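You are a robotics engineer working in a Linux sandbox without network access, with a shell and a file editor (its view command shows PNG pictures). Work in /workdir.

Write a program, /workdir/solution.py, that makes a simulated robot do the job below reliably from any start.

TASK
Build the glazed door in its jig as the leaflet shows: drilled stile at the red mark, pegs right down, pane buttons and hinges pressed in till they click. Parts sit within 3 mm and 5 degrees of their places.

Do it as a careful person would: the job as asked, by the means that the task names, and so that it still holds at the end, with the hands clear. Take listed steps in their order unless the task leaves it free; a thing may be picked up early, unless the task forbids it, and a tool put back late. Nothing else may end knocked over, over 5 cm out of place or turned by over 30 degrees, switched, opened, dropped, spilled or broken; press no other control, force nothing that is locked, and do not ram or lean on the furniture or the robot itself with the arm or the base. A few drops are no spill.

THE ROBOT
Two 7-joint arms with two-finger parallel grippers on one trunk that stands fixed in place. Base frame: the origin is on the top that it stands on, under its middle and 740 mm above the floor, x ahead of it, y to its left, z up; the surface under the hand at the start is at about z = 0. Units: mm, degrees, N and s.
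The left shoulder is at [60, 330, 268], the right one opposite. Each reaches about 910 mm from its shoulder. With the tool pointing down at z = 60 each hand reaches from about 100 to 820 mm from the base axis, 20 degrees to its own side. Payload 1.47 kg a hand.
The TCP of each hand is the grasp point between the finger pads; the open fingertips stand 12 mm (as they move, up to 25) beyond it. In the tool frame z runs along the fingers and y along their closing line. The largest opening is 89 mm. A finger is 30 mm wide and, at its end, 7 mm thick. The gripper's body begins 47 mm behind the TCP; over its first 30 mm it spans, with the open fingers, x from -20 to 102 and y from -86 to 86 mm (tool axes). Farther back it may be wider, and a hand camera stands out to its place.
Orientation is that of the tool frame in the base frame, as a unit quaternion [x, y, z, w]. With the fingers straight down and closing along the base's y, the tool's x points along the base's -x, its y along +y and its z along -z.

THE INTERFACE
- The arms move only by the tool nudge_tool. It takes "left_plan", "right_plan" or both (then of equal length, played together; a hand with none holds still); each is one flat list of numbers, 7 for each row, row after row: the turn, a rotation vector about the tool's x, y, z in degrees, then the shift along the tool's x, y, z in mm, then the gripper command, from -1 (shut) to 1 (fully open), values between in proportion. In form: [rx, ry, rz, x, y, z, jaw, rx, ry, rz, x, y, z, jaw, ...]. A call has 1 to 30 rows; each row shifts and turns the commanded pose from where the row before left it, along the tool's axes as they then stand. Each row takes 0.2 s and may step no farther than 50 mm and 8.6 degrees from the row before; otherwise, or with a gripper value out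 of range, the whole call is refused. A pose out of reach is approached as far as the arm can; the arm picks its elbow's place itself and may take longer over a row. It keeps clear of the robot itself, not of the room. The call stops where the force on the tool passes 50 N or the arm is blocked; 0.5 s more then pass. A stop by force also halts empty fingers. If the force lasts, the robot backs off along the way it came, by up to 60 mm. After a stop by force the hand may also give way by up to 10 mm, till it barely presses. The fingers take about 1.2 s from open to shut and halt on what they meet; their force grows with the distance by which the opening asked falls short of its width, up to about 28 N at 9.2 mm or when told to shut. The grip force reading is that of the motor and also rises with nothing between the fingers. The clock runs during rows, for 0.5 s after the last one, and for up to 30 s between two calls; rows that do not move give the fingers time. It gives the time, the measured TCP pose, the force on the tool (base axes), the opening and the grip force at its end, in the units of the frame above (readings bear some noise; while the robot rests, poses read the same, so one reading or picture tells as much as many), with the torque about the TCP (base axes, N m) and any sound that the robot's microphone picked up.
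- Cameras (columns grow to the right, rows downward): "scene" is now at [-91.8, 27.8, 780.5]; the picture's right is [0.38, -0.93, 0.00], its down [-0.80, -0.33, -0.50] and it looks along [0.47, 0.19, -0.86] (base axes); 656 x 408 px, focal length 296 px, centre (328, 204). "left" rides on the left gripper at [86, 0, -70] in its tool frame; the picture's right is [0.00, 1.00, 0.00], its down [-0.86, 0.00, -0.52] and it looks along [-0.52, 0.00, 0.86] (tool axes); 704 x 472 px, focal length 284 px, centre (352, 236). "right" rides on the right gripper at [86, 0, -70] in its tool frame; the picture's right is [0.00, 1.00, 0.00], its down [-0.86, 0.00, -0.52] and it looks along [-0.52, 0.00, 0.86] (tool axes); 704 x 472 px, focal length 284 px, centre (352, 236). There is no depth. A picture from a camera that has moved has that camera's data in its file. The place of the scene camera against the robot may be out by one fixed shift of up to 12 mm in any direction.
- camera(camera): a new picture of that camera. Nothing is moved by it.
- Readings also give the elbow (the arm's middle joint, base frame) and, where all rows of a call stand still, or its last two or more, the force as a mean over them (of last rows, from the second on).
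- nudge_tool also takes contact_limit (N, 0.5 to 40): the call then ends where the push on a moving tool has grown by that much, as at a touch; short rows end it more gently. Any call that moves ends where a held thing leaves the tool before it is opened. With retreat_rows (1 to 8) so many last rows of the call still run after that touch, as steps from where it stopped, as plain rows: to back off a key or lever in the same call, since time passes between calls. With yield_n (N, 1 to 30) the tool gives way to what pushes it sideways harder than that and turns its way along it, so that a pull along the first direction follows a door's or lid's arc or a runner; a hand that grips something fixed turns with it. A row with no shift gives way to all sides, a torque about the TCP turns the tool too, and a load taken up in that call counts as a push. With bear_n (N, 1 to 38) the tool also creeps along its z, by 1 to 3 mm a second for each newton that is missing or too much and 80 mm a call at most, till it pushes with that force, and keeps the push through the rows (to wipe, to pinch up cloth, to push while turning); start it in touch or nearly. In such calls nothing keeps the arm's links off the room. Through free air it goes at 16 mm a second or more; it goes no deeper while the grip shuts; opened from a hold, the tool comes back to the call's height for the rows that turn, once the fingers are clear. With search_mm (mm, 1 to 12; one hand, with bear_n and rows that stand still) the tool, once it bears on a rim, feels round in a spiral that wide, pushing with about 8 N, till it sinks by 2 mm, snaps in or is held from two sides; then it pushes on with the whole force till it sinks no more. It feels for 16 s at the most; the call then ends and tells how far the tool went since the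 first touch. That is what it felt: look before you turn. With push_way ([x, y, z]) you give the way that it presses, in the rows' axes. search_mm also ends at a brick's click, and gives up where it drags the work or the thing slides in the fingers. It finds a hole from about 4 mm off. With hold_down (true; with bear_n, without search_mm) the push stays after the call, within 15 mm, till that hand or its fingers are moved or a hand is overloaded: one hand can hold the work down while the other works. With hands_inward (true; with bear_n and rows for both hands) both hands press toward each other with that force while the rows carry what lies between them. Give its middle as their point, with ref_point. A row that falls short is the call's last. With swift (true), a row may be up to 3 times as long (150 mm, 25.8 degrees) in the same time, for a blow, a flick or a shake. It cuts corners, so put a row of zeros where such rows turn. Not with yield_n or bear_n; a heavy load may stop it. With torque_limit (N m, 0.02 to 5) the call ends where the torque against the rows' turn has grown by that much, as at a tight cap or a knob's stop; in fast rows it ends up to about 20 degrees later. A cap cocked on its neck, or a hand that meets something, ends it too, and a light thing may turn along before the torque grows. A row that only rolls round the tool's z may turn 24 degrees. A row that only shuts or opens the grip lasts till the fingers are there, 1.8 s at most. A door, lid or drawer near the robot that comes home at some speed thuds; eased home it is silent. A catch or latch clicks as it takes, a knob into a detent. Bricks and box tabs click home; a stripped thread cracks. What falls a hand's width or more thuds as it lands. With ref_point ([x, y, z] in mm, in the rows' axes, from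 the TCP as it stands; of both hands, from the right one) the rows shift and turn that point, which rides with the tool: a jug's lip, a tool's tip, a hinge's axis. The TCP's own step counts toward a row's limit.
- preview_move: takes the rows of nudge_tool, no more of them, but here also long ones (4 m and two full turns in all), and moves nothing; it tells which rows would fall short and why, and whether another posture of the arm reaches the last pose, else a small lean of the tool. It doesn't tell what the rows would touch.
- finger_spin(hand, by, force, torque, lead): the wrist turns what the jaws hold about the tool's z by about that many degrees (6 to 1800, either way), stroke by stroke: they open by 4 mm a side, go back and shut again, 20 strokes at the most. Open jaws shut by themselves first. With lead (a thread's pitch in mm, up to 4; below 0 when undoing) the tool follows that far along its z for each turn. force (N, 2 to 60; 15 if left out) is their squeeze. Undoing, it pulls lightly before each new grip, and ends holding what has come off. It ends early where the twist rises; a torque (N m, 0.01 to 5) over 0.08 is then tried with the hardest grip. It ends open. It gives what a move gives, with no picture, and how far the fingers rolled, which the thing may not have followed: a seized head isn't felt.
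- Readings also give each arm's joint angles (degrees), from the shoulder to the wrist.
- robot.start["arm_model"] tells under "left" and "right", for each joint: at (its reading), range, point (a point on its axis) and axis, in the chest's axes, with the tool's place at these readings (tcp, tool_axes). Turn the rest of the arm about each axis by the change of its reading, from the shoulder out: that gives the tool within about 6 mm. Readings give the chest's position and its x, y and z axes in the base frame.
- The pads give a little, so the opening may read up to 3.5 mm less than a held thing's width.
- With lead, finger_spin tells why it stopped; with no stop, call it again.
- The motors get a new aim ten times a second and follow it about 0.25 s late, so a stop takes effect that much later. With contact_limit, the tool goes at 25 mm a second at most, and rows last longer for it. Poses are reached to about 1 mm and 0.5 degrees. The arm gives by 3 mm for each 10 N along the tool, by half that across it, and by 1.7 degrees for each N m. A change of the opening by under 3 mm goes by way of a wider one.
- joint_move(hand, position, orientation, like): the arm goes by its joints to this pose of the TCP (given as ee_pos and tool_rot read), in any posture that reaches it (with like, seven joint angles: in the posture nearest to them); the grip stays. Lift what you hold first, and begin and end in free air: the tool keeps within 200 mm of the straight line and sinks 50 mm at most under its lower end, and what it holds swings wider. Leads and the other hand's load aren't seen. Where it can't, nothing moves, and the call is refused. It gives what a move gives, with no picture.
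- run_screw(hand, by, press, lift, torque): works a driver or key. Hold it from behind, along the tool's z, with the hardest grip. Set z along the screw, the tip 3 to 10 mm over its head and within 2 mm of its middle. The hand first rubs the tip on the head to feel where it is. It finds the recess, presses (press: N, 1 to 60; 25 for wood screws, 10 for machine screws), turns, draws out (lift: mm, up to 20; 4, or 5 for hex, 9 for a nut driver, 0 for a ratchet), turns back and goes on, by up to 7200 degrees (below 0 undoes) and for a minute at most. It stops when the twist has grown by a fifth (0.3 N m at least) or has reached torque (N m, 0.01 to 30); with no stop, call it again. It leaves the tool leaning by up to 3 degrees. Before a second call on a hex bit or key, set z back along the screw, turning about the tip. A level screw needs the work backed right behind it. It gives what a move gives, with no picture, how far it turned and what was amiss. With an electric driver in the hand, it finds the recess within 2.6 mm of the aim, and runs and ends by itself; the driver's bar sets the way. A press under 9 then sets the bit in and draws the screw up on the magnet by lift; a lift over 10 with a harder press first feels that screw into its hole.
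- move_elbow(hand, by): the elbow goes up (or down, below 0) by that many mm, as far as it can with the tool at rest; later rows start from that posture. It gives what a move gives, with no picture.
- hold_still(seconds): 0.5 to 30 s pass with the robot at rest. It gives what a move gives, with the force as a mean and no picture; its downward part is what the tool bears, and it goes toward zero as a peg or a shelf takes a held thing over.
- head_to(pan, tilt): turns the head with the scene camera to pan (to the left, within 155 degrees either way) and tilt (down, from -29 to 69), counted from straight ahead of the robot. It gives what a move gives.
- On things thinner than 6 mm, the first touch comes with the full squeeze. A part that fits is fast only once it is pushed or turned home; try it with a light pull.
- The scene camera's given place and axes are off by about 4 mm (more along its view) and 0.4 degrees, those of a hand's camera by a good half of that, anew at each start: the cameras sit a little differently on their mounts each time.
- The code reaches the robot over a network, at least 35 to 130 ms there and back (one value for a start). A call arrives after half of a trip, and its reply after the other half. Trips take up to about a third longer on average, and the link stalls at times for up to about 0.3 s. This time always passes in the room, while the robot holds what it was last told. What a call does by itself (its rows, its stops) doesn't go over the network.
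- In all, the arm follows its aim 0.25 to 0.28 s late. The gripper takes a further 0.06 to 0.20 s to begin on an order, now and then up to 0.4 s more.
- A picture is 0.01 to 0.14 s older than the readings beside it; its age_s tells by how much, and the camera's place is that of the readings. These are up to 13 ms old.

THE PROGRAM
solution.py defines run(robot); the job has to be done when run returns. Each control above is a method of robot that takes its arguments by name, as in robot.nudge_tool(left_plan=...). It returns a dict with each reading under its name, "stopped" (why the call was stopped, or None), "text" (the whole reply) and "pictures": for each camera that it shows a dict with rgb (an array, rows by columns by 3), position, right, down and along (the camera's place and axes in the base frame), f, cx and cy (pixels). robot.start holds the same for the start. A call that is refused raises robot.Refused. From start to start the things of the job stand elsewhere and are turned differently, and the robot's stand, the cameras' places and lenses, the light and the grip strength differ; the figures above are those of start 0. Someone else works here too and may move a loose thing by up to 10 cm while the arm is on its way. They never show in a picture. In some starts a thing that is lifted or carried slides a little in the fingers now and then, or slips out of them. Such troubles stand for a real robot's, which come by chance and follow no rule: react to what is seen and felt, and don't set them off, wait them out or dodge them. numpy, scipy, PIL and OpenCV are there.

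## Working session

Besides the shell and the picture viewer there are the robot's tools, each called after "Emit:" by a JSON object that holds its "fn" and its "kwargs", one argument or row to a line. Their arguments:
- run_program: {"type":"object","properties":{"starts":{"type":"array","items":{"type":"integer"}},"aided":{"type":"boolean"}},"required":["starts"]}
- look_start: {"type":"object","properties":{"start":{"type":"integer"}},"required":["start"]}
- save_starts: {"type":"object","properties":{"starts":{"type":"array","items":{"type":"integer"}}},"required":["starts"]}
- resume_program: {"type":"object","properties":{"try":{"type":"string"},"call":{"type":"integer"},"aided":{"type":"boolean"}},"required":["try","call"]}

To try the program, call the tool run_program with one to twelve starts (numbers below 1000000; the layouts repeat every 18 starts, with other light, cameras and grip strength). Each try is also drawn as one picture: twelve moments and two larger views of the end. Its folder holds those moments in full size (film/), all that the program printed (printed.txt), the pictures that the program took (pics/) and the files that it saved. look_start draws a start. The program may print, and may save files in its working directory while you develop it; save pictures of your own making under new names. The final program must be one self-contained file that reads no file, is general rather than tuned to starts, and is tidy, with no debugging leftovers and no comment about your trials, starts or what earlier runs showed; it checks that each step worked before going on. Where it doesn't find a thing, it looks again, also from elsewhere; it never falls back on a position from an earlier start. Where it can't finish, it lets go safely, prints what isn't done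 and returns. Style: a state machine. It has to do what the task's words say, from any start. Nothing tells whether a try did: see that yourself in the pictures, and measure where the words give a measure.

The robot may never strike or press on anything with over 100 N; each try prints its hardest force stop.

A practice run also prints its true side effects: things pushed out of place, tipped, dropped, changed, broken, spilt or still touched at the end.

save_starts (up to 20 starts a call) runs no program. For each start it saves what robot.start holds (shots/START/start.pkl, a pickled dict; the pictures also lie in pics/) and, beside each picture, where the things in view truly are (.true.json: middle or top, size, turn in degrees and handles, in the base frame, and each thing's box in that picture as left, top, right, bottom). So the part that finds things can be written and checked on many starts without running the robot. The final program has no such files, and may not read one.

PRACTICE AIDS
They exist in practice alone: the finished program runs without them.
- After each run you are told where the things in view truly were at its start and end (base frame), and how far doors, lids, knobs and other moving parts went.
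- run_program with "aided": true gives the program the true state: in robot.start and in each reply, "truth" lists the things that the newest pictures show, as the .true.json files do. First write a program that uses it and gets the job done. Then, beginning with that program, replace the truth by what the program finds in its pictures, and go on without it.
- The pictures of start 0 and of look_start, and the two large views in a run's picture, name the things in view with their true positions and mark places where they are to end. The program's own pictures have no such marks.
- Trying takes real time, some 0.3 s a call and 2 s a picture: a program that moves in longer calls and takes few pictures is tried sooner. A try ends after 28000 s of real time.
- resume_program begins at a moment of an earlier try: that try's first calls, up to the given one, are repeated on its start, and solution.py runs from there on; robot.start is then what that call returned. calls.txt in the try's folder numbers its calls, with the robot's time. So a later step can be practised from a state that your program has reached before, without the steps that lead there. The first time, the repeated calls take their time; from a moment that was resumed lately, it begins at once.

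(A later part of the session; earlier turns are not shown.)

```bash
cd /workdir && cat src/e_arms.py src/f_cell.py; cat dev/lg.sh dev/sm.sh; ls runs/010_start10 | head -30
```

```text
from d_finding import *
# --------------------------------------------------------------------------- the arms

UPPER_ARM = np.array([52.5, 0, 293])
FOREARM = np.array([-77.5, 0, 342.5])
WRIST = np.array([-76, 0, 246.8])


class Trouble(Exception):
    """A step didn't go as planned."""


class Arm:
    """One arm: its kinematics, its hand and its camera."""

    def __init__(self, robot, side):
        self.robot, self.side = robot, side
        model = robot.start["arm_model"][side]
        self.shoulder = np.array(robot.start["chest position"]) + model["point"][0]
        self.limits = np.array(model["range"]).T
        self.mirror = np.array([-1, 1, -1, 1, -1, 1, -1.0]) if side == "left" else np.ones(7)
        self.mount, self.offsets, self.asked, self.clicks = MOUNT, [], WIDE, 0
        self.table = table_colour(View(robot.start["pictures"][side]))
        self.note(robot.start)
        self.aim = self.pose

    # ----- kinematics

    def forward(self, joints):
        """Tool poses, elbows and wrists for rows of joint angles."""
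        q = (np.atleast_2d(joints) * self.mirror).T
        upper = rz(q[0]) @ ry(q[1]) @ rz(q[2])
        lower = upper @ ry(q[3])
        last = lower @ rz(q[4]) @ ry(q[5])
        elbows = self.shoulder + upper @ UPPER_ARM
        wrists = elbows + lower @ FOREARM
        tools = np.tile(np.eye(4), (len(elbows), 1, 1))
        tools[:, :3, :3], tools[:, :3, 3] = last @ rz(q[6] + 180), wrists + last @ WRIST
        return tools, elbows, wrists

    def solutions(self, tool):
        """Joint angles that reach a tool pose, for many settings of the last joint."""
        q7 = np.tile(np.arange(-168, 169, 3.0), 2)
        branch = np.repeat(SIDES, len(q7) // 2)
        last = tool[:3, :3] @ rz(-q7 - 180)
        out = tool[:3, 3] - last @ WRIST - self.shoulder
        spans, out = length(out), unit(out)
        a, b = length(UPPER_ARM), length(FOREARM)
        bend = (spans ** 2 - a * a - b * b) / (2 * a * b)
        q4 = atan(UPPER_ARM[0], UPPER_ARM[2]) - atan(FOREARM[0], FOREARM[2]) + acos(bend)
        whole, seen = UPPER_ARM + ry(q4) @ FOREARM, np.einsum("nji,nj->ni", last, out)
        swing = np.cos(np.radians(q4 - atan(whole[:, 0], whole[:, 2]))) / length(seen[:, ::2])
        q6 = wrap(atan(-seen[:, 0], seen[:, 2]) + branch * acos(swing))
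        fifth = last @ ry(-q6)
        hinge = unit(np.cross(out, fifth[:, :, 2]))
        lower = np.stack([np.cross(hinge, fifth[:, :, 2]), hinge, fifth[:, :, 2]], -1)
        upper, twist = lower @ ry(-q4), lower.transpose(0, 2, 1) @ fifth
        q = np.c_[atan(upper[:, 1, 2], upper[:, 0, 2]), acos(upper[:, 2, 2]),
                  atan(upper[:, 2, 1], -upper[:, 2, 0]), q4, atan(twist[:, 1, 0], twist[:, 0, 0]), q6, q7]
        q = q[(bend < 0.975) & (np.abs(swing) < 1)]
        other = wrap(q * (1, -1, 1, 1, 1, 1, 1) + (180, 0, 180, 0, 0, 0, 0))
        q = np.vstack([q, other]) * self.mirror
        return q[((q > self.limits[0] + 3) & (q < self.limits[1] - 3)).all(1)]

    def strain(self, joints):
        """How awkward postures are: elbow out to the side, or a joint near its limit."""
        room = np.minimum(joints - self.limits[0], self.limits[1] - joints)
        return ((joints / (250, np.inf, 70, np.inf, 110, np.inf, 400)) ** 2).sum(-1) \
            + 0.5 * np.exp(-(room - 3) / 6).sum(-1) + np.exp(-(joints[..., 3] - 45) / 25)

    def balls(self, joints, opening):
        """Middles and radii of balls that fill the arm and the hand, for rows of joint angles."""
        tools, elbows, wrists = self.forward(joints)
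        hand = hand_balls(opening)
        links = [(self.shoulder + elbows) / 2, elbows]
        links += [elbows + part * (wrists - elbows) for part in (0.25, 0.5, 0.75, 1)]
        middles = np.concatenate([np.stack(links, 1), carried(tools, hand[:, :3])], 1)
        return middles, np.r_[70, 85, 70, 55, 55, 62, hand[:, 3]]

    def body(self, joints, margin):
        """The arm in a posture, as a thing (shape, pose)."""
        middles, radii = self.balls(joints, self.opening)
        tip = self.forward(joints)[0][:, :3, 3]
        return Balls(np.vstack([middles[0], tip]), np.r_[radii, 55] + margin), pose()

    # ----- calls to the robot

    def note(self, reply):
        def reading(name):
            return np.array(reply[f"{self.side}_{name}"], float)

        self.pose = pose(reading("ee_pos"), Rotation.from_quat(reading("tool_rot")).as_matrix())
        self.joints, self.force = reading("joint angles"), reading("ft_force")
        self.opening = float(reading("grip_width"))
        self.stopped = reply["stopped"]
        self.clicks += "click" in reply["text"]

    def swing(self, joints, tool):
        """Go by the joints to a tool pose."""
        self.note(self.robot.joint_move(
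            hand=self.side, position=tool[:3, 3].tolist(), like=joints.tolist(),
            orientation=Rotation.from_matrix(tool[:3, :3]).as_quat().tolist()))
        self.aim = self.pose if self.stopped else tool

    def play(self, rows, **options):
        jaw = 2 * self.asked / WIDE - 1
        plan = [float(value) for row in rows for value in (*row, jaw)]
        self.note(self.robot.nudge_tool(**{f"{self.side}_plan": plan}, **options))

    def slide(self, *targets, pace=15.0, rest=0, **options):
        """Go in straight lines through tool poses, pace mm a row. True unless stopped."""
        rows, here = [], self.aim
        for target in targets:
            start, (distance, angle) = here, gap(here, target)
            change = np.r_[target[:3, 3] - start[:3, 3], vector_of(target @ inverse(start))]
            count = int(max(distance / pace, angle / 6)) + 1
            for k in range(1, count + 1):
                there = moved(start, change * k / count)
                step, here = inverse(here) @ there, there
                rows.append(np.r_[vector_of(step), step[:3, 3]])
        rows += [np.zeros(6)] * rest
        for first in range(0, len(rows), 30):
            self.play(rows[first:first + 30], **options)
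            if self.stopped:
                break
        self.aim = self.pose if self.stopped else here
        return not self.stopped

    def bear(self, force, **options):
        """Press straight down."""
        self.play([np.zeros(6)] * 6, bear_n=force, push_way=(-self.aim[2, :3]).tolist(), **options)
        self.aim = self.pose

    def grip(self, opening):
        self.asked = float(np.clip(opening, 0, WIDE))
        self.play([np.zeros(6)])

    @property
    def holds(self):
        return self.opening > self.asked + 3

    def view_of(self, picture):
        """The camera's given place is steadier than the tool's, but shifted against it."""
        tool = reported_pose(picture) @ inverse(MOUNT)
        self.offsets.append(self.pose[:3, 3] - tool[:3, 3])
        return View(picture, pose(self.offset) @ tool, self.mount, self.opening, self.table)

    @property
    def offset(self):
        return np.median(self.offsets, 0)

    def look(self):
        return self.view_of(self.robot.camera(camera=self.side)["pictures"][self.side])


def carried(tools, points):
    """Points of the tool frame, at each of several tool poses."""
    return points @ tools[:, :3, :3].transpose(0, 2, 1) + tools[:, None, :3, 3]


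def pointing(yaw, lean=0.0):
    """The tool's turn with the fingers down, leaning toward yaw, and the camera behind them."""
    return rz(yaw) @ ry(180 - lean)


class Space:
    """The free room for one arm among things (shape, pose)."""

    def __init__(self, arm, things):
        self.arm = arm
        self.things = [(shape, inverse(place)) for shape, place in things]

    def distances(self, points, limit=130.0):
        """How far each point is from the nearest thing or the table, up to the limit."""
        flat = points.reshape(-1, 3)
        least = np.minimum(flat[:, 2], limit)
        for shape, into in self.things:
            local = apply(into, flat)
            near = np.flatnonzero(length(local - shape.middle) < shape.reach + limit)
            if len(near):
                least[near] = np.minimum(least[near], shape.distance(local[near]))
        return least.reshape(points.shape[:-1])

    def arm_room(self, joints, opening):
        middles, radii = self.arm.balls(joints, opening)
        return (self.distances(middles[:, 1:]) - radii[1:]).min(1)

    def posture(self, tool, opening, near=None, pull=1 / 400):
        """The easiest clear joint angles for a tool pose and their cost, or None."""
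        joints = self.arm.solutions(tool)
        if not len(joints) or length(tool[:3, 3] - self.arm.shoulder) < 155:
            return None
        away = np.abs(joints - (self.arm.joints if near is None else near))
        costs = self.arm.strain(joints) + away.max(1) * pull
        order = np.argsort(costs)[:24]
        room = self.arm_room(joints[order], opening)
        costs = np.where(room > 3, costs[order] + 0.5 * np.exp(-np.maximum(room, 0) / 10), np.inf)
        return (joints[order[costs.argmin()]], costs.min()) if costs.min() < np.inf else None

    def rooms(self, joints, load):
        """For rows of joint angles: the room under what the hand carries, round it and round the arm."""
        points = carried(self.arm.forward(joints)[0], np.vstack([finger_points(self.arm.opening)[::3], load]))
        return np.c_[points[..., 2].min(1) / 5.5, self.distances(points, 20).min(1),
                     self.arm_room(joints, self.arm.opening)]

    def passable(self, start, end, load, needed):
        count = int(np.abs((end - start) * (1, 1, 1, 1, 0.7, 0.7, 0.4)).max() / 1.5) + 4
        joints = np.linspace(start, end, count)
        places = self.arm.forward(joints)[0][:, :3, 3]
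        return length(places - np.linspace(places[0], places[-1], count)).max() < 170 \
            and places[:, 2].min() > min(places[0, 2], places[-1, 2]) - 40 \
            and (self.rooms(joints, load) > needed).all()

    def waypoints(self, start, end):
        """Postures to go by: above both ends and between them, and a lattice with the tool down."""
        arm, found = self.arm, []
        for part, height in itertools.product((0, 0.33, 0.5, 0.67, 1), (130, 190, 280, 400)):
            joints = start + part * (end - start)
            tool = arm.forward(joints)[0][0]
            above = self.posture(raised(tool, height - tool[2, 3]), arm.opening, joints, 1 / 20)
            found += [above[0]] if above else []
        for heading, (shoulder, elbow), roll in itertools.product(
                range(-90, 106, 15), ((-60, 150), (-50, 125), (-40, 150), (-25, 120), (-15, 140), (5, 105)),
                (start[6], (start[6] + end[6]) / 2, end[6])):
            found.append([heading, shoulder, 0, elbow, 0, 180 - shoulder - elbow, roll])
        return np.array(found, float)

    def route(self, end, load, barred):
        """Postures that lead to the end posture without touching anything, by none of the barred legs."""
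        start = self.arm.joints
        needed = np.minimum(self.rooms(np.array([start, end]), load).min(0) - 1, 12)

        def free(a, b):
            return all(np.abs(leg - np.r_[a, b]).max() > 12 for leg in barred) and self.passable(a, b, load, needed)

        if free(start, end):
            return [end]
        nodes = self.waypoints(start, end)
        nodes = np.vstack([start, end, nodes[(self.rooms(nodes, load) > needed).all(1)]])
        costs = length((nodes[:, None] - nodes) * (1, 1, 1, 1, 0.5, 0.5, 0.3)) + 25
        for _ in range(500):
            before, path = dijkstra(costs, indices=1, return_predecessors=True)[1], [0]
            while path[-1] > 1 or len(path) == 1:
                path.append(before[path[-1]])
            if path[-1] < 0:
                break
            blocked = next((leg for leg in zip(path, path[1:]) if not free(*nodes[list(leg)])), None)
            if blocked is None:
                return list(nodes[path[1:]])
            costs[blocked] = costs[blocked[::-1]] = 0
        return None
from e_arms import *
# --------------------------------------------------------------------------- both arms at the bench

NO_LOAD = np.zeros((0, 3))
PARKED = np.array([0, -45, 0, 90, 0, 135, 0.0])
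ALL_ROUND = np.arange(0, 360, 30)
STEEP, SLANTING = (-15, 0, 15, 30), (12, 25, 0, 40)


class Cell:
    """The two arms, the jig and the parts found so far; moves the arms among them."""

    def __init__(self, robot):
        self.robot = robot
        self.arms = [Arm(robot, "left"), Arm(robot, "right")]
        self.jig, self.parts, self.parked = None, [], set()

    def other(self, arm):
        return self.arms[arm is self.arms[0]]

    def screens(self):
        return [(LEAFLET, self.jig @ LEAFLET_IN_JIG), (WALL, self.jig), (TRUNK, pose())]

    def things(self, without=None):
        return [(JIG_BULK, self.jig)] + self.screens() \
            + [(part.kind.shape, part.pose) for part in self.parts if part is not without]

    # ----- moving

    def travel(self, arm, joints, tool=None, part=None, load=NO_LOAD):
        """Bring an arm, with the part that it carries, into a posture. False if there is no way."""
        tool = arm.forward(joints)[0][0] if tool is None else tool
        other = self.other(arm)
        space = Space(arm, self.things(part) + [other.body(other.joints, 25)])
        barred = []
        while len(barred) < 4:
            way = space.route(joints, load, barred)
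            if way is None:
                break
            try:
                for posture in way:
                    leg = np.r_[arm.joints, posture]
                    arm.swing(posture, tool if posture is way[-1] else arm.forward(posture)[0][0])
                    if arm.stopped:
                        raise Trouble(f"the {arm.side} arm was stopped on its way: {arm.stopped}")
                return True
            except self.robot.Refused:
                barred.append(leg)
        return False

    def park(self, arm):
        """Fold an arm up above its own base."""
        if arm not in self.parked and self.travel(arm, PARKED):
            self.parked.add(arm)

    def take_turn(self, arm):
        self.park(self.other(arm))
        self.parked.discard(arm)

    def space(self, arm, without=None):
        """The room that an arm has while the other one is parked."""
        return Space(arm, self.things(without) + [self.other(arm).body(PARKED, 30)])

    # ----- looking

    def viewpoints(self, arm, target, distance, yaws, leans):
        """Postures, cheapest first, from which the hand camera has the target above the fingers."""
        space, found = self.space(arm), []
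        sight = apply(MOUNT, distance * unit(np.array([0, -0.25, 1])))
        for yaw, lean in itertools.product(yaws, leans):
            tool = pose(target, pointing(yaw, lean)) @ pose(-sight)
            posture = space.posture(tool, WIDE)
            if posture and space.distances(apply(tool, finger_points(WIDE)), 20).min() > 15 and not any(
                    shape.hides(apply(inverse(place), [target + 10 * UP]), (inverse(place) @ tool @ MOUNT)[:3, 3])
                    for shape, place in self.screens()):
                found.append((posture[1] + abs(lean - leans[0]) / 40, posture[0]))
        return sorted(found, key=lambda entry: entry[0])

    def aim_camera(self, target, distance, arms=None, yaws=ALL_ROUND, leans=STEEP):
        """Point one of the hand cameras at the target; gives that arm, or None."""
        choices = [(cost + 0.6 * (arm in self.parked), arm, joints) for arm in arms or self.arms
                   for cost, joints in self.viewpoints(arm, target, distance, yaws, leans)[:3]]
        for _, arm, joints in sorted(choices, key=lambda choice: choice[0]):
            self.take_turn(arm)
            if self.travel(arm, joints):
                return arm
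        return None

    def search(self, arm):
        """Take a picture with an arm's camera, to look for parts in it."""
        other = self.other(arm)
        return Search(arm.look(), self.jig, self.screens() + [other.body(other.joints, 0)])

    def look_at(self, target, distance, yaws=ALL_ROUND, leans=STEEP):
        arm = self.aim_camera(target, distance, None, yaws, leans)
        return arm and self.search(arm)

    def look_twice(self, target, distance):
        """Up to two searches of the same spot, from well apart."""
        first = self.look_at(target, distance, leans=SLANTING)
        second = first and self.look_at(
            target, distance, yaw_of(first.view.tool) + np.arange(-100, 101, 20), SLANTING)
        return [search for search in (first, second or self.look_at(target, distance)) if search]

    def calibrate(self, arm, first):
        """Find how the arm's camera really sits, from pictures of the jig from all sides."""
        pictures = []
        for yaw, distance, leans in ((0, 250, STEEP), (90, 175, SLANTING), (180, 210, STEEP),
                                     (270, 175, SLANTING), (45, 320, STEEP), (315, 320, STEEP)):
            away = self.jig[:3, 3] - arm.shoulder
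            yaws = atan(away[1], away[0]) + arm.mirror[0] * (yaw + np.array([25, 45, 65]))
            if len(pictures) < 4 and self.aim_camera(apply(self.jig, (0, 0, BED)), distance, [arm], yaws, leans):
                pictures.append(self.robot.camera(camera=arm.side)["pictures"][arm.side])
                arm.view_of(pictures[-1])
        pictures.append(self.robot.start["pictures"][arm.side])
        views = [View(picture, pose(arm.offset) @ reported_pose(picture) @ inverse(MOUNT))
                 for picture in pictures]
        arm.mount, jig = calibrate(views, MOUNT, self.jig, first)
        if first:
            self.jig = pose((*jig[:2, 3], 0), jig[:3, :3])

    # ----- keeping track of the parts

    def missing(self):
        return [kind for kind in STEPS if sum(part.kind is kind for part in self.parts) < len(kind.goals)]

    def survey(self, around, distance, tumbled):
        """Look over the bench, outward from a point, until no part is missing."""
        kinds, known, sightings = self.missing(), list(self.parts), []
        grid = np.meshgrid(np.arange(BENCH[0] + 60, BENCH[1], 40), np.arange(BENCH[2] + 20, BENCH[3], 40), 10)
        unseen = apply(self.jig, np.stack(grid, -1).reshape(-1, 3))
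        unseen = unseen[Space(None, self.screens()).distances(unseen) > 9]
        while len(unseen) > 3 and self.missing():
            crowds = np.exp(-(length(unseen[:, None] - unseen) / (0.45 * distance)) ** 2)
            hand = min(self.arms, key=lambda arm: arm in self.parked).shoulder
            best = (crowds @ np.exp(-length(unseen - around) / 300 - length(unseen - hand) / 500)).argmax()
            search, done = self.look_at(unseen[best], distance), crowds[best] > 0.8
            if search:
                sightings += search.find(kinds, known, tumbled)
                done |= (crowds[best] > 0.05) & np.all(
                    [search.covers(unseen + (a * 25, b * 25, 0)) for a, b in CORNERS], 0)
            unseen = unseen[~done]
            self.adopt(known, sightings, len(unseen) <= 3)
            log('SURVEY', len(unseen), [k.name for k in self.missing()])

    def adopt(self, known, sightings, last):
        """Take the surest sightings for the parts; once all seem there, inspect the doubtful ones."""
        while True:
            self.parts = list(known)
            for part in sorted(sightings, key=lambda part: -part.worth):
                if part.kind in self.missing() and not any(new.explains(part) for new in self.parts[len(known):]):
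                    self.parts.append(part)
            doubtful = [part for part in self.parts if part.worth < SURE]
            if not doubtful or (self.missing() and not last):
                return
            if not self.inspect(doubtful[0]):
                sightings.remove(doubtful[0])

    def inspect(self, part):
        """Find from two close views just how a part lies. False if it isn't there."""
        kind, others = part.kind, [other for other in self.parts if other is not part]
        searches = self.look_twice(part.middle, 170 + kind.shape.reach)
        views, screens = [search.view for search in searches], self.things(part)
        sightings = [seen for search in searches for seen in search.find([kind], others, [kind])]
        nearest = min((length(seen.middle - part.middle) for seen in sightings), default=0)
        fits = [Fit(kind.shape, pose(depth * unit(seen.middle - seen.views[0].eye)) @ seen.pose, views, FREE,
                    (4, 2, 1), screens)
                for seen in sightings if length(seen.middle - part.middle) < nearest + 20
                for depth in (0, -6, 6, -14, 14)]
        best = max(fits, key=lambda fit: fit.score, default=None)
        log('INSPECT', kind.name, P(part.pose), '%.2f' % part.worth, '->', best and P(best.pose) + ' %.2f' % best.score)
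        if best is None or best.score < 0.35:
            return False
        if acos(best.pose[2, 2]) < 3:
            height = best.pose[2, 3] * (best.pose[2, 3] > 1.2)
            best = Fit(kind.shape, pose((*best.pose[:2, 3], height), rz(yaw_of(best.pose))), views, FLAT,
                       (2, 1), screens)
        part.pose, part.views, part.worth = best.pose, views, INSPECTED
        return True
#!/bin/bash
# lg.sh RUN FROMPATTERN N [width] : compact log from first match
awk -v p="$2" '$0~p{f=1} f' /workdir/runs/$1/log.txt | grep -v " pic " | tr -s ' ' | sed -E 's/\[ /[/g; s/ \]/]/g; s/, / /g; s/ t[0-9.]+ r[0-9]+//; s/stops so far[^|]*\|?//; s/\(the readings are from after the stop\)//; s/; the commanded pose is now the measured one//; s/it found no way there; nothing moved//' | head -$3 | cut -c1-${4:-170}
#!/bin/bash
# sm.sh RUN [from] [n]: one line per part
awk -v p="${2:-STATE}" '$0~p{f=1} f' /workdir/runs/$1/log.txt | tr -s ' ' | sed -E 's/\[ /[/g; s/ \]/]/g; s/, / /g' | awk '
/STATE approach/{if(s)print s; s=$3" "$4" "$5" "$6;h=0}
/^held/{if(h++==0||0)s=s" | "$0; last=$0}
/^short/{s=s" |"substr($0,6)}
/click|thud|crack/{match($0,/click|thud|crack/);s=s" "toupper(substr($0,RSTART,RLENGTH))}
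/^PLACED/{sub(/^PLACED [a-z ]*/,"");s=s" => "$0}
/TROUBLE|REFUSED|STATE (press|recover|find)/{s=s" !!"substr($0,1,110)}
END{print s}' | head -${3:-30} | cut -c1-${4:-420}
calls.txt
dbg.pkl
film
film.png
first.pkl
log.txt
pics
printed.txt
solution.py
state117.pkl
state139.pkl
state160.pkl
state182.pkl
state204.pkl
state227.pkl
views.pkl
```

Emit:
{"fn": "resume_program", "kwargs": {
  "try": "010_start10",
  "call": 227
}}

```text
start 10: the program ran to its end; ended at 832 s after 284 calls; force stops 0; side effects: none; picture: runs/011_start10/film.png
truly, at the start (base frame, mm): drilled hinge stile middle [318.0, 213.0, 9.0], turned -3.0 degrees; plain stile middle [288.0, 298.0, 9.0], turned 2.0 degrees; door rail middle [319.0, 377.0, 9.0], turned 0.0 degrees; door rail middle [397.0, 541.0, 9.0], turned -108.0 degrees; long glazing bar middle [400.0, -313.0, 9.0], turned -89.0 degrees; short glazing bar middle [532.0, -311.0, 9.0], turned 81.0 degrees; corner peg middle [490.0, 157.0, 21.0], turned -90.0 degrees; frosted pane middle [239.0, -245.0, 16.0], turned -94.0 degrees; corner peg middle [490.0, 115.0, 21.0], turned -90.0 degrees; frosted pane middle [239.0, -362.0, 16.0], turned -87.0 degrees; corner peg middle [490.0, 73.0, 21.0], turned -90.0 degrees; frosted pane middle [327.0, -244.0, 16.0], turned -96.0 degrees; corner peg middle [490.0, 31.0, 21.0], turned -90.0 degrees; frosted pane middle [327.0, -379.0, 16.0], turned -93.0 degrees; pane button middle [465.0, -11.0, 12.0], turned 85.0 degrees; pane button middle [490.0, -53.0, 17.0], turned -90.0 degrees
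truly, at the end (base frame, mm): drilled hinge stile middle [407.0, 10.0, 21.0], turned -90.0 degrees; plain stile middle [253.0, 10.0, 21.0], turned 90.0 degrees; door rail middle [330.0, 127.0, 21.0], turned 0.0 degrees; door rail middle [330.0, -107.0, 21.0], turned 180.0 degrees; long glazing bar middle [330.0, 10.0, 21.0], turned -90.0 degrees; short glazing bar middle [330.0, 10.0, 21.0], turned 180.0 degrees; corner peg middle [250.0, 130.0, 29.0], turned -146.0 degrees; frosted pane middle [363.0, -42.0, 27.0], turned -90.0 degrees; frosted pane middle [297.0, 63.0, 27.0], turned -89.0 degrees; corner peg middle [250.0, -110.0, 29.0], turned -144.0 degrees; frosted pane middle [362.0, 62.0, 27.0], turned -90.0 degrees; frosted pane middle [298.0, -42.0, 27.0], turned -90.0 degrees; pane button middle [298.0, -97.0, 33.0], turned 166.0 degrees; pane button middle [362.0, 117.0, 33.0], turned -45.0 degrees; pane button middle [362.0, -97.0, 33.0], turned -45.0 degrees; pane button middle [298.0, 117.0, 33.0], turned -29.0 degrees
insert: the short bar doesn't go into its place
carry: no way to carry the pane button
approach: the hinge isn't where it was
pick: the hinge isn't where it was
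Not done: hinge
```

```bash
cd /workdir && dev/sm.sh 011_start10 STATE 30 520
```

```text
228 short bar right | held [1.4 -0.1 0.7] r[-0. 0.1 -0.2] 0.64 0.67 | [-1.94 1.32 13.01] | [-0.54 -1.08 7.61] | [-0.04 -2.48 7.51] | [0.76 -0.48 5.81] !!TROUBLE the short bar doesn't go into its place !!STATE recover 245 | [0.01 0.35 -0.17] !!STATE find_parts 255
261 short bar right | held [-0.3 0. 0.6] r[0. -0.1 0.1] 0.70 0.71 | [0.14 0.26 9.34] | [-0.26 0.26 0.54] => [-0.5 0.4 0.] r[0. 0. -0.] 0.74 0.97
280 pane right [-0. | held [-0.6 0. -0.3] r[-0. 0.2 0.] 0.71 0.71 | [-0.79 0.12 0.76] => [0.2 0.6 0.] r[0. 0. 0.] 0.80 0.93
298 pane left [0. | held [0.9 0. -0.4] r[0.1 -0.1 -0.1] 0.76 0.76 | [1. 0.47 0.89] => [-0.2 0.9 0.] r[0. 0. -0.1] 0.82 1.00
318 pane left [-10. | held [-0.7 0.1 0.1] r[-0. -0.1 -0.1] 0.76 0.76 | [1.33 0.03 1.31] | [-0.67 0.13 0.71] => [1. 0.5 0.] r[0. 0. 0.7] 0.81 1.00
337 pane right [-0. | held [-0.1 0.1 0.1] r[-0.1 -0.1 -0.] 0.82 0.82 | [-0.25 -0.37 0.52] => [-0.4 -0.3 0.] r[0. 0. -0.1] 0.83 0.91
356 pane button right | held [-3.1 -0.1 3.8] r[-0. 6.4 0.] 0.65 0.65 | [-0.61 0.21 -0.98] | [-1.21 0.41 -2.08] => [0.2 -0.6 0.] r[0. 0. 1.1] 0.59 1.00
375 pane button right | held [-4.8 0. 3.9] r[0. 7.2 -0.] 0.53 0.53 | [-0.46 0.51 -1.21] | [-0.16 0.71 -2.41] => [-0.6 0. 0.] r[0. 0. 2.2] 0.61 1.00
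394 pane button right | held [-3.6 -0. 3.6] r[-0. 6.9 0.] 0.64 0.64 | [-0.43 -0.06 -0.95] | [-0.03 0.74 -2.15] => [-0.1 -0. 0.] r[0. 0. 1.4] 0.54 1.00
417 pane button right | held [-0.5 -0. -0.] r[0. -0. -0.] 0.43 0.47 !! REFUSED joint_move it found no way there; nothing moved right [199. 91. 130.] [33. 6. 14. 152. -72. -30. 57.] !! REFUSED joint_move it found no way there; nothing moved right [160. 73. 130.] [43. 19. 15. 169. -29. -66. -9. !! REFUSED joint_move it found no way there; nothing moved right [248. 111. 130.] [18. 8. 32. 152. -49. -23. 30. !! REFUSED joint_move it found no way there; nothing moved right [160. 73. 130.] [43. 19. 15. 169. -29. -66. -9. 
447 pane button right | held [1.1 0.2 4.5] r[0. -7.5 0.] 0.50 0.50 | [-0.34 -0.05 -0.02] | [0.76 2.15 -7.02] => [-0.3 0.3 0.] r[0. 0. -2.3] 0.79 1.00
466 hinge left [6. | held [-0.9 0.5 -0.1] r[0.3 0.5 0.] 0.55 0.58 | [-0.95 -0.37 10.72] | [-2.25 -0.07 0.62] | [-1.65 -0.57 0.12] => [-0.9 -0.1 0.] r[0. 0. -0.2] 0.62 0.95
489 hinge left [6. !!TROUBLE the hinge isn't where it was !!STATE recover 493 !!STATE find_parts 494
500 hinge left [6. !!TROUBLE the hinge isn't where it was
```

View /workdir/runs/011_start10/film.png

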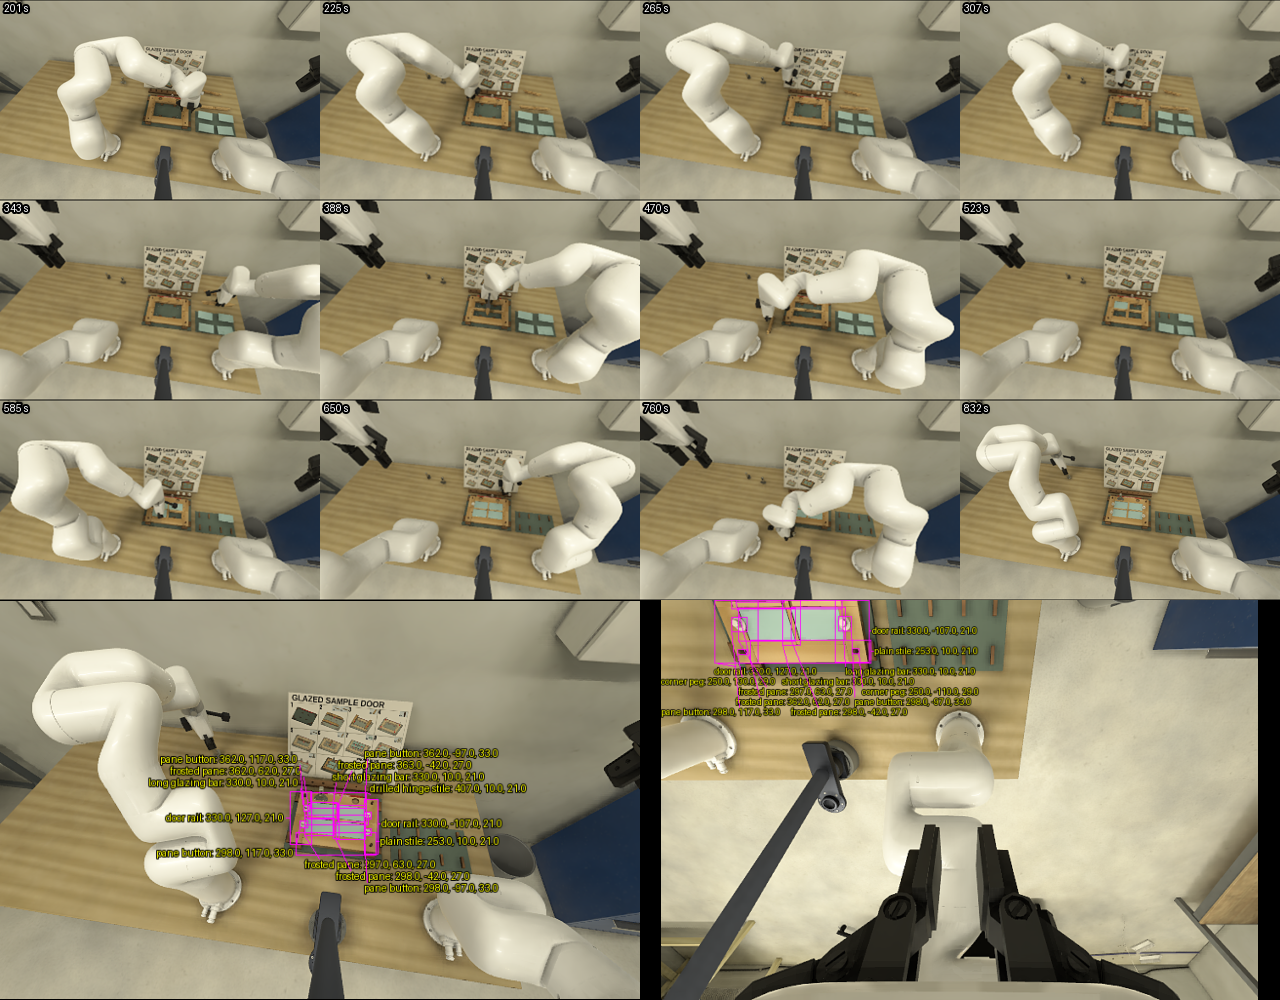

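```bash
cd /workdir && dev/lg.sh 011_start10 "STATE pick 36" 28 300; echo; dev/lg.sh 011_start10 "STATE insert 47" 14 300; grep -c -i "click\|sound\|hear" runs/011_start10/log.txt; tail -5 runs/011_start10/calls.txt | cut -c1-300
```

```text
STATE pick 360
sight [-0.2 0. 0.] r[0. 0. 1.7] [2.44]
 #362 nudge r [489.8 -52.4 43.0] F [-0.6 0.0 0.5] w 29.8 {'contact_limit': 5} 
 #363 nudge r [489.8 -52.2 43.0] F [0.0 -0.3 0.7] w 12.9 
 #364 nudge r [490.3 -52.4 104.1] F [0.0 -0.1 -0.3] w 12.9 
STATE carry 364
SLID [-3.1 -0.1 3.8] r[-0. 6.4 0.] 0.41 0.65
held [-3.1 -0.1 3.8] r[-0. 6.4 0.] 0.65 0.65
 #366 joint r [363.8 116.3 119.4] F [-0.1 0.2 0.0] w 12.9 [52 20 4 110 -2 50 87] 
STATE line_up 366
held [-3.1 -0.1 3.7] r[0. 6.4 -0.] 0.48 0.49
 host [0.6 0.7]
 #368 nudge r [366.3 116.0 73.7] F [0.0 0.9 -0.3] w 12.9 
STATE insert 368
held [-3.1 -0. 3.7] r[0. 6.4 -0.] 0.49 0.50
 host [0.3 0.8]
off [-0.08 -0.12 -12.76] [0.12 -0.07 0.07]
 #370 nudge r [364.9 116.3 60.0] F [-0.2 0.1 1.6] w 12.9 {'contact_limit': 4} stopped in row 8 (right hand): the force on the tool changed by as much as was asked; the commanded pose now lies on the row's line as far along as the tool got
short [-0.61 0.21 -0.98]
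 #371 nudge r [364.3 116.5 58.9] F [-6.0 -7.6 19.9] w 12.9 {'bear_n': 20 'push_way': [0.11282240080994747 -0.0034274703847950796 0.9936092583718416]} heard: snap
short [-1.21 0.41 -2.08]
SLID [0.4 -0. -2.1] r[-0. 2.5 0.] 0.31 0.39
held [-2.5 -0.1 1.8] r[-0. 8.9 0.] 0.39 0.39
STATE let_go 372
 #373 nudge r [364.1 117.0 58.9] F [0.4 0.4 -1.0] w 19.0 
 #374 nudge r [363.4 115.2 111.4] F [-0.2 -0.3 0.4] w 19.0 
STATE check 374
PLACED pane button [0.2 -0.6 0.] r[0. 0. 1.1] 0.59 1.00

5
502 828.2 s joint_move
503 830.1 s joint_move
504 830.2 s camera
505 832.1 s nudge_tool
506 832.2 s camera
```

```bash
cd /workdir && dev/lg.sh 011_start10 "STATE pick" 26 260
```

```text
STATE pick 232
sight [-0.1 0.4 0.] r[0. 0. 0.1] [2.13]
 #234 nudge r [528.0 -343.7 28.1] F [-0.3 -0.3 0.3] w 37.5 {'contact_limit': 5} 
 #235 nudge r [527.8 -343.8 28.0] F [-0.5 -0.5 0.8] w 19.9 
 #236 nudge r [527.3 -343.0 88.5] F [-0.1 -0.1 -0.2] w 19.9 
STATE carry 236
held [1.4 -0.1 0.7] r[-0. 0.1 -0.2] 0.64 0.67
 #238 joint r [361.6 10.6 102.0] F [0.0 0.1 0.6] w 19.9 [48 8 0 130 0 42 -131] 
STATE line_up 238
held [0. -0. 0.1] r[-0. -0.1 -0.1] 0.61 0.69
 host [0.3 0.2] [-0.5 -0.4] [-0.3 0.]
 #240 nudge r [362.2 10.3 58.0] F [-0.2 0.4 0.0] w 19.9 
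STATE insert 240
held [1.9 -0.1 0.3] r[-0. 0.1 -0.1] 0.79 0.79
 host [0.2 0.2] [-0.8 -0.3] [-0.6 0.2]
off [1.46 -0.15 -18.02] [0.11 0.03 0.16]
 #242 nudge r [361.7 11.5 53.0] F [0.5 0.4 0.7] w 19.9 {'contact_limit': 4} stopped in row 4 (right hand): the force on the tool changed by as much as was asked; the commanded pose now lies on the row's line as far along as the tool got
short [-1.94 1.32 13.01]
 #243 nudge r [363.1 9.1 47.6] F [3.8 -3.9 9.8] w 19.9 {'bear_n': 10 'push_way': [3.999980000100001e-06 0.0019999900000500005 0.9999980000100004] 'search_mm': 2} the right tool went since the first touch: [0.8 -2.2 -5.0]
short [-0.54 -1.08 7.61]
 #244 nudge r [363.6 7.7 47.5] F [5.8 2.6 5.4] w 19.9 {'bear_n': 10 'push_way': [-0.023930639536743768 0.00819016540294974 0.9996800716639472] 'search_mm': 2} the right tool went since the first touch: [0.2 -1.5 -0.3]
short [-0.04 -2.48 7.51]
 #245 nudge r [364.4 9.7 45.8] F [-3.2 2.2 6.8] w 19.9 {'bear_n': 10 'push_way': [-0.023918416441388795 0.0026933443624586164 0.9997102856583411] 'search_mm': 3.5} the right tool went since the first touch: [1.0 2.0 -1.5]
short [0.76 -0.48 5.81]
TROUBLE the short bar doesn't go into its place
STATE recover 245
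```

```bash
cd /workdir && grep "heard" runs/011_start10/log.txt | tr -s ' ' | sed -E "s/'push_way[^]]*]//" | cut -c1-260; grep -n "STATE" runs/011_start10/log.txt | tail -22 | tr '\n' ' ' | cut -c1-900; echo; dev/lg.sh 011_start10 "STATE approach 466" 34 230 | sed -E "s/'push_way[^]]*]//"; grep -c "pic err" runs/011_start10/log.txt; grep -E "#(237|239|241|365|372|471|474|478|481|493|506) pic" runs/011_start10/log.txt | tr '\n' ' '
```

```text
 #371 t637.5 r535 nudge r [364.3, 116.5, 58.9] F [-6.0, -7.6, 19.9] w 12.9 {'bear_n': 20, } heard: snap
 #390 t660.9 r564 nudge r [367.1, -99.3, 58.4] F [-10.0, -2.7, 19.1] w 12.5 {'bear_n': 20, } heard: snap
 #409 t685.0 r591 nudge r [302.1, 117.1, 58.6] F [-5.6, -8.0, 20.8] w 12.8 {'bear_n': 20, } heard: snap
 #462 t774.4 r691 nudge r [295.5, -99.8, 62.3] F [-1.0, -0.8, 17.3] w 12.7 {'bear_n': 20, } heard: snap
 #484 t804.3 r723 nudge l [420.7, 72.0, 80.0] F [-1.7, 1.5, 1.5] w 14.7 {'bear_n': 25, , 'search_mm': 2} the left tool went since the first touch: [-1.2, 0.4, -0.6] | heard: snap | stopped in row 6 (left hand): it sank and bears again, or is held from two side
525:STATE approach 447 pane button right [-4.  0. 40.] lean 20 cost 2.6  532:STATE pick 451 539:STATE carry 455 545:STATE line_up 457 552:STATE insert 459 566:STATE let_go 463 569:STATE check 465 573:STATE choose 466 574:STATE approach 466 hinge left [ 6. -0. 61.] lean 0 cost 0.9  583:STATE pick 472 590:STATE carry 476 596:STATE line_up 479 602:STATE insert 481 618:STATE let_go 486 621:STATE check 488 625:STATE choose 489 626:STATE approach 489 hinge left [ 6. -0. 61.] lean 0 cost 0.6  633:STATE recover 493 635:STATE find_parts 494 640:STATE choose 496 648:STATE approach 500 hinge left [ 6.  0. 61.] lean 0 cost 0.8  656:STATE pick 505 

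STATE approach 466 hinge left [6. -0. 61.] lean 0 cost 0.9 
 #467 joint r [288.8 37.8 400.3] F [0.1 0.3 0.0] w 18.5 [24 -35 13 136 61 60 -54] 
 #468 joint r [153.3 -330.6 563.1] F [0.4 0.1 0.2] w 18.5 [0 -45 0 90 0 135 0] 
 #469 nudge l [153.6 329.9 562.2] F [0.2 1.1 0.7] w 32.1 
 #470 joint l [549.8 391.3 122.8] F [-0.5 0.3 -0.2] w 32.1 [-6 12 -1 120 0 48 -12] 
sight [0.7 0.2 0.] r[0. 0. -1.2] [1.82 None]
 #472 nudge l [551.0 392.7 85.4] F [-0.7 0.6 0.1] w 32.1 
STATE pick 472
sight [-0.1 -0.3 0.] r[0. 0. -0.5] [1.63 None]
 #474 nudge l [552.1 391.7 61.7] F [-0.3 0.2 -0.4] w 32.1 {'contact_limit': 5} 
 #475 nudge l [552.2 391.7 61.7] F [0.2 0.2 -0.7] w 15.3 
 #476 nudge l [551.0 391.9 122.6] F [0.5 -0.8 -0.3] w 15.3 
STATE carry 476
held [-0.9 0.5 -0.1] r[0.3 0.5 0.] 0.55 0.58
 #478 joint l [488.0 159.4 279.7] F [0.9 -0.6 0.3] w 15.3 [10 -3 12 112 1 71 18] 
 #479 joint l [420.0 72.2 141.7] F [-0.3 1.3 -0.1] w 15.3 [17 2 19 130 0 48 36] 
STATE line_up 479
held [-1. 0.3 -0.] r[0.2 0.4 0.] 0.47 0.53
 host [0.6 -0.2]
 #481 nudge l [420.9 71.5 95.9] F [0.4 -0.3 -0.2] w 15.3 
STATE insert 481
SLID [-1.9 0.4 -0.2] r[0.2 1.7 0.] 0.44 0.52
held [-1.9 0.4 -0.2] r[0.2 1.7 0.] 0.52 0.52
 host [0.6 -0.3]
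off [2.16 0.71 -16.57] [0.02 1.17 0.08]
 #483 nudge l [422.0 71.7 90.1] F [-0.6 0.2 0.8] w 15.3 {'contact_limit': 4} stopped in row 5 (left hand): the force on the tool changed by as much as was asked; the commanded pose now lies on the row's line as far along as the to
short [-0.95 -0.37 10.72]
 #484 nudge l [420.7 72.0 80.0] F [-1.7 1.5 1.5] w 14.7 {'bear_n': 25  'search_mm': 2} the left tool went since the first touch: [-1.2 0.4 -0.6] | heard: s
short [-2.25 -0.07 0.62]
 #485 nudge l [421.3 71.5 79.5] F [-9.2 7.3 23.9] w 14.7 {'bear_n': 25 } 
short [-1.65 -0.57 0.12]
held [-2.5 0.8 -0.4] r[0.5 1.9 0.2] 0.52 0.53
STATE let_go 486
 #487 nudge l [420.9 71.8 79.4] F [-0.5 0.1 0.7] w 20.9 
100
  #237 pic 2 right   #239 pic 3 right   #241 pic 4 right   #365 pic 49 right   #372 pic 52 right   #471 pic 87 left   #493 pic 94 left   #506 pic 99 left 
```

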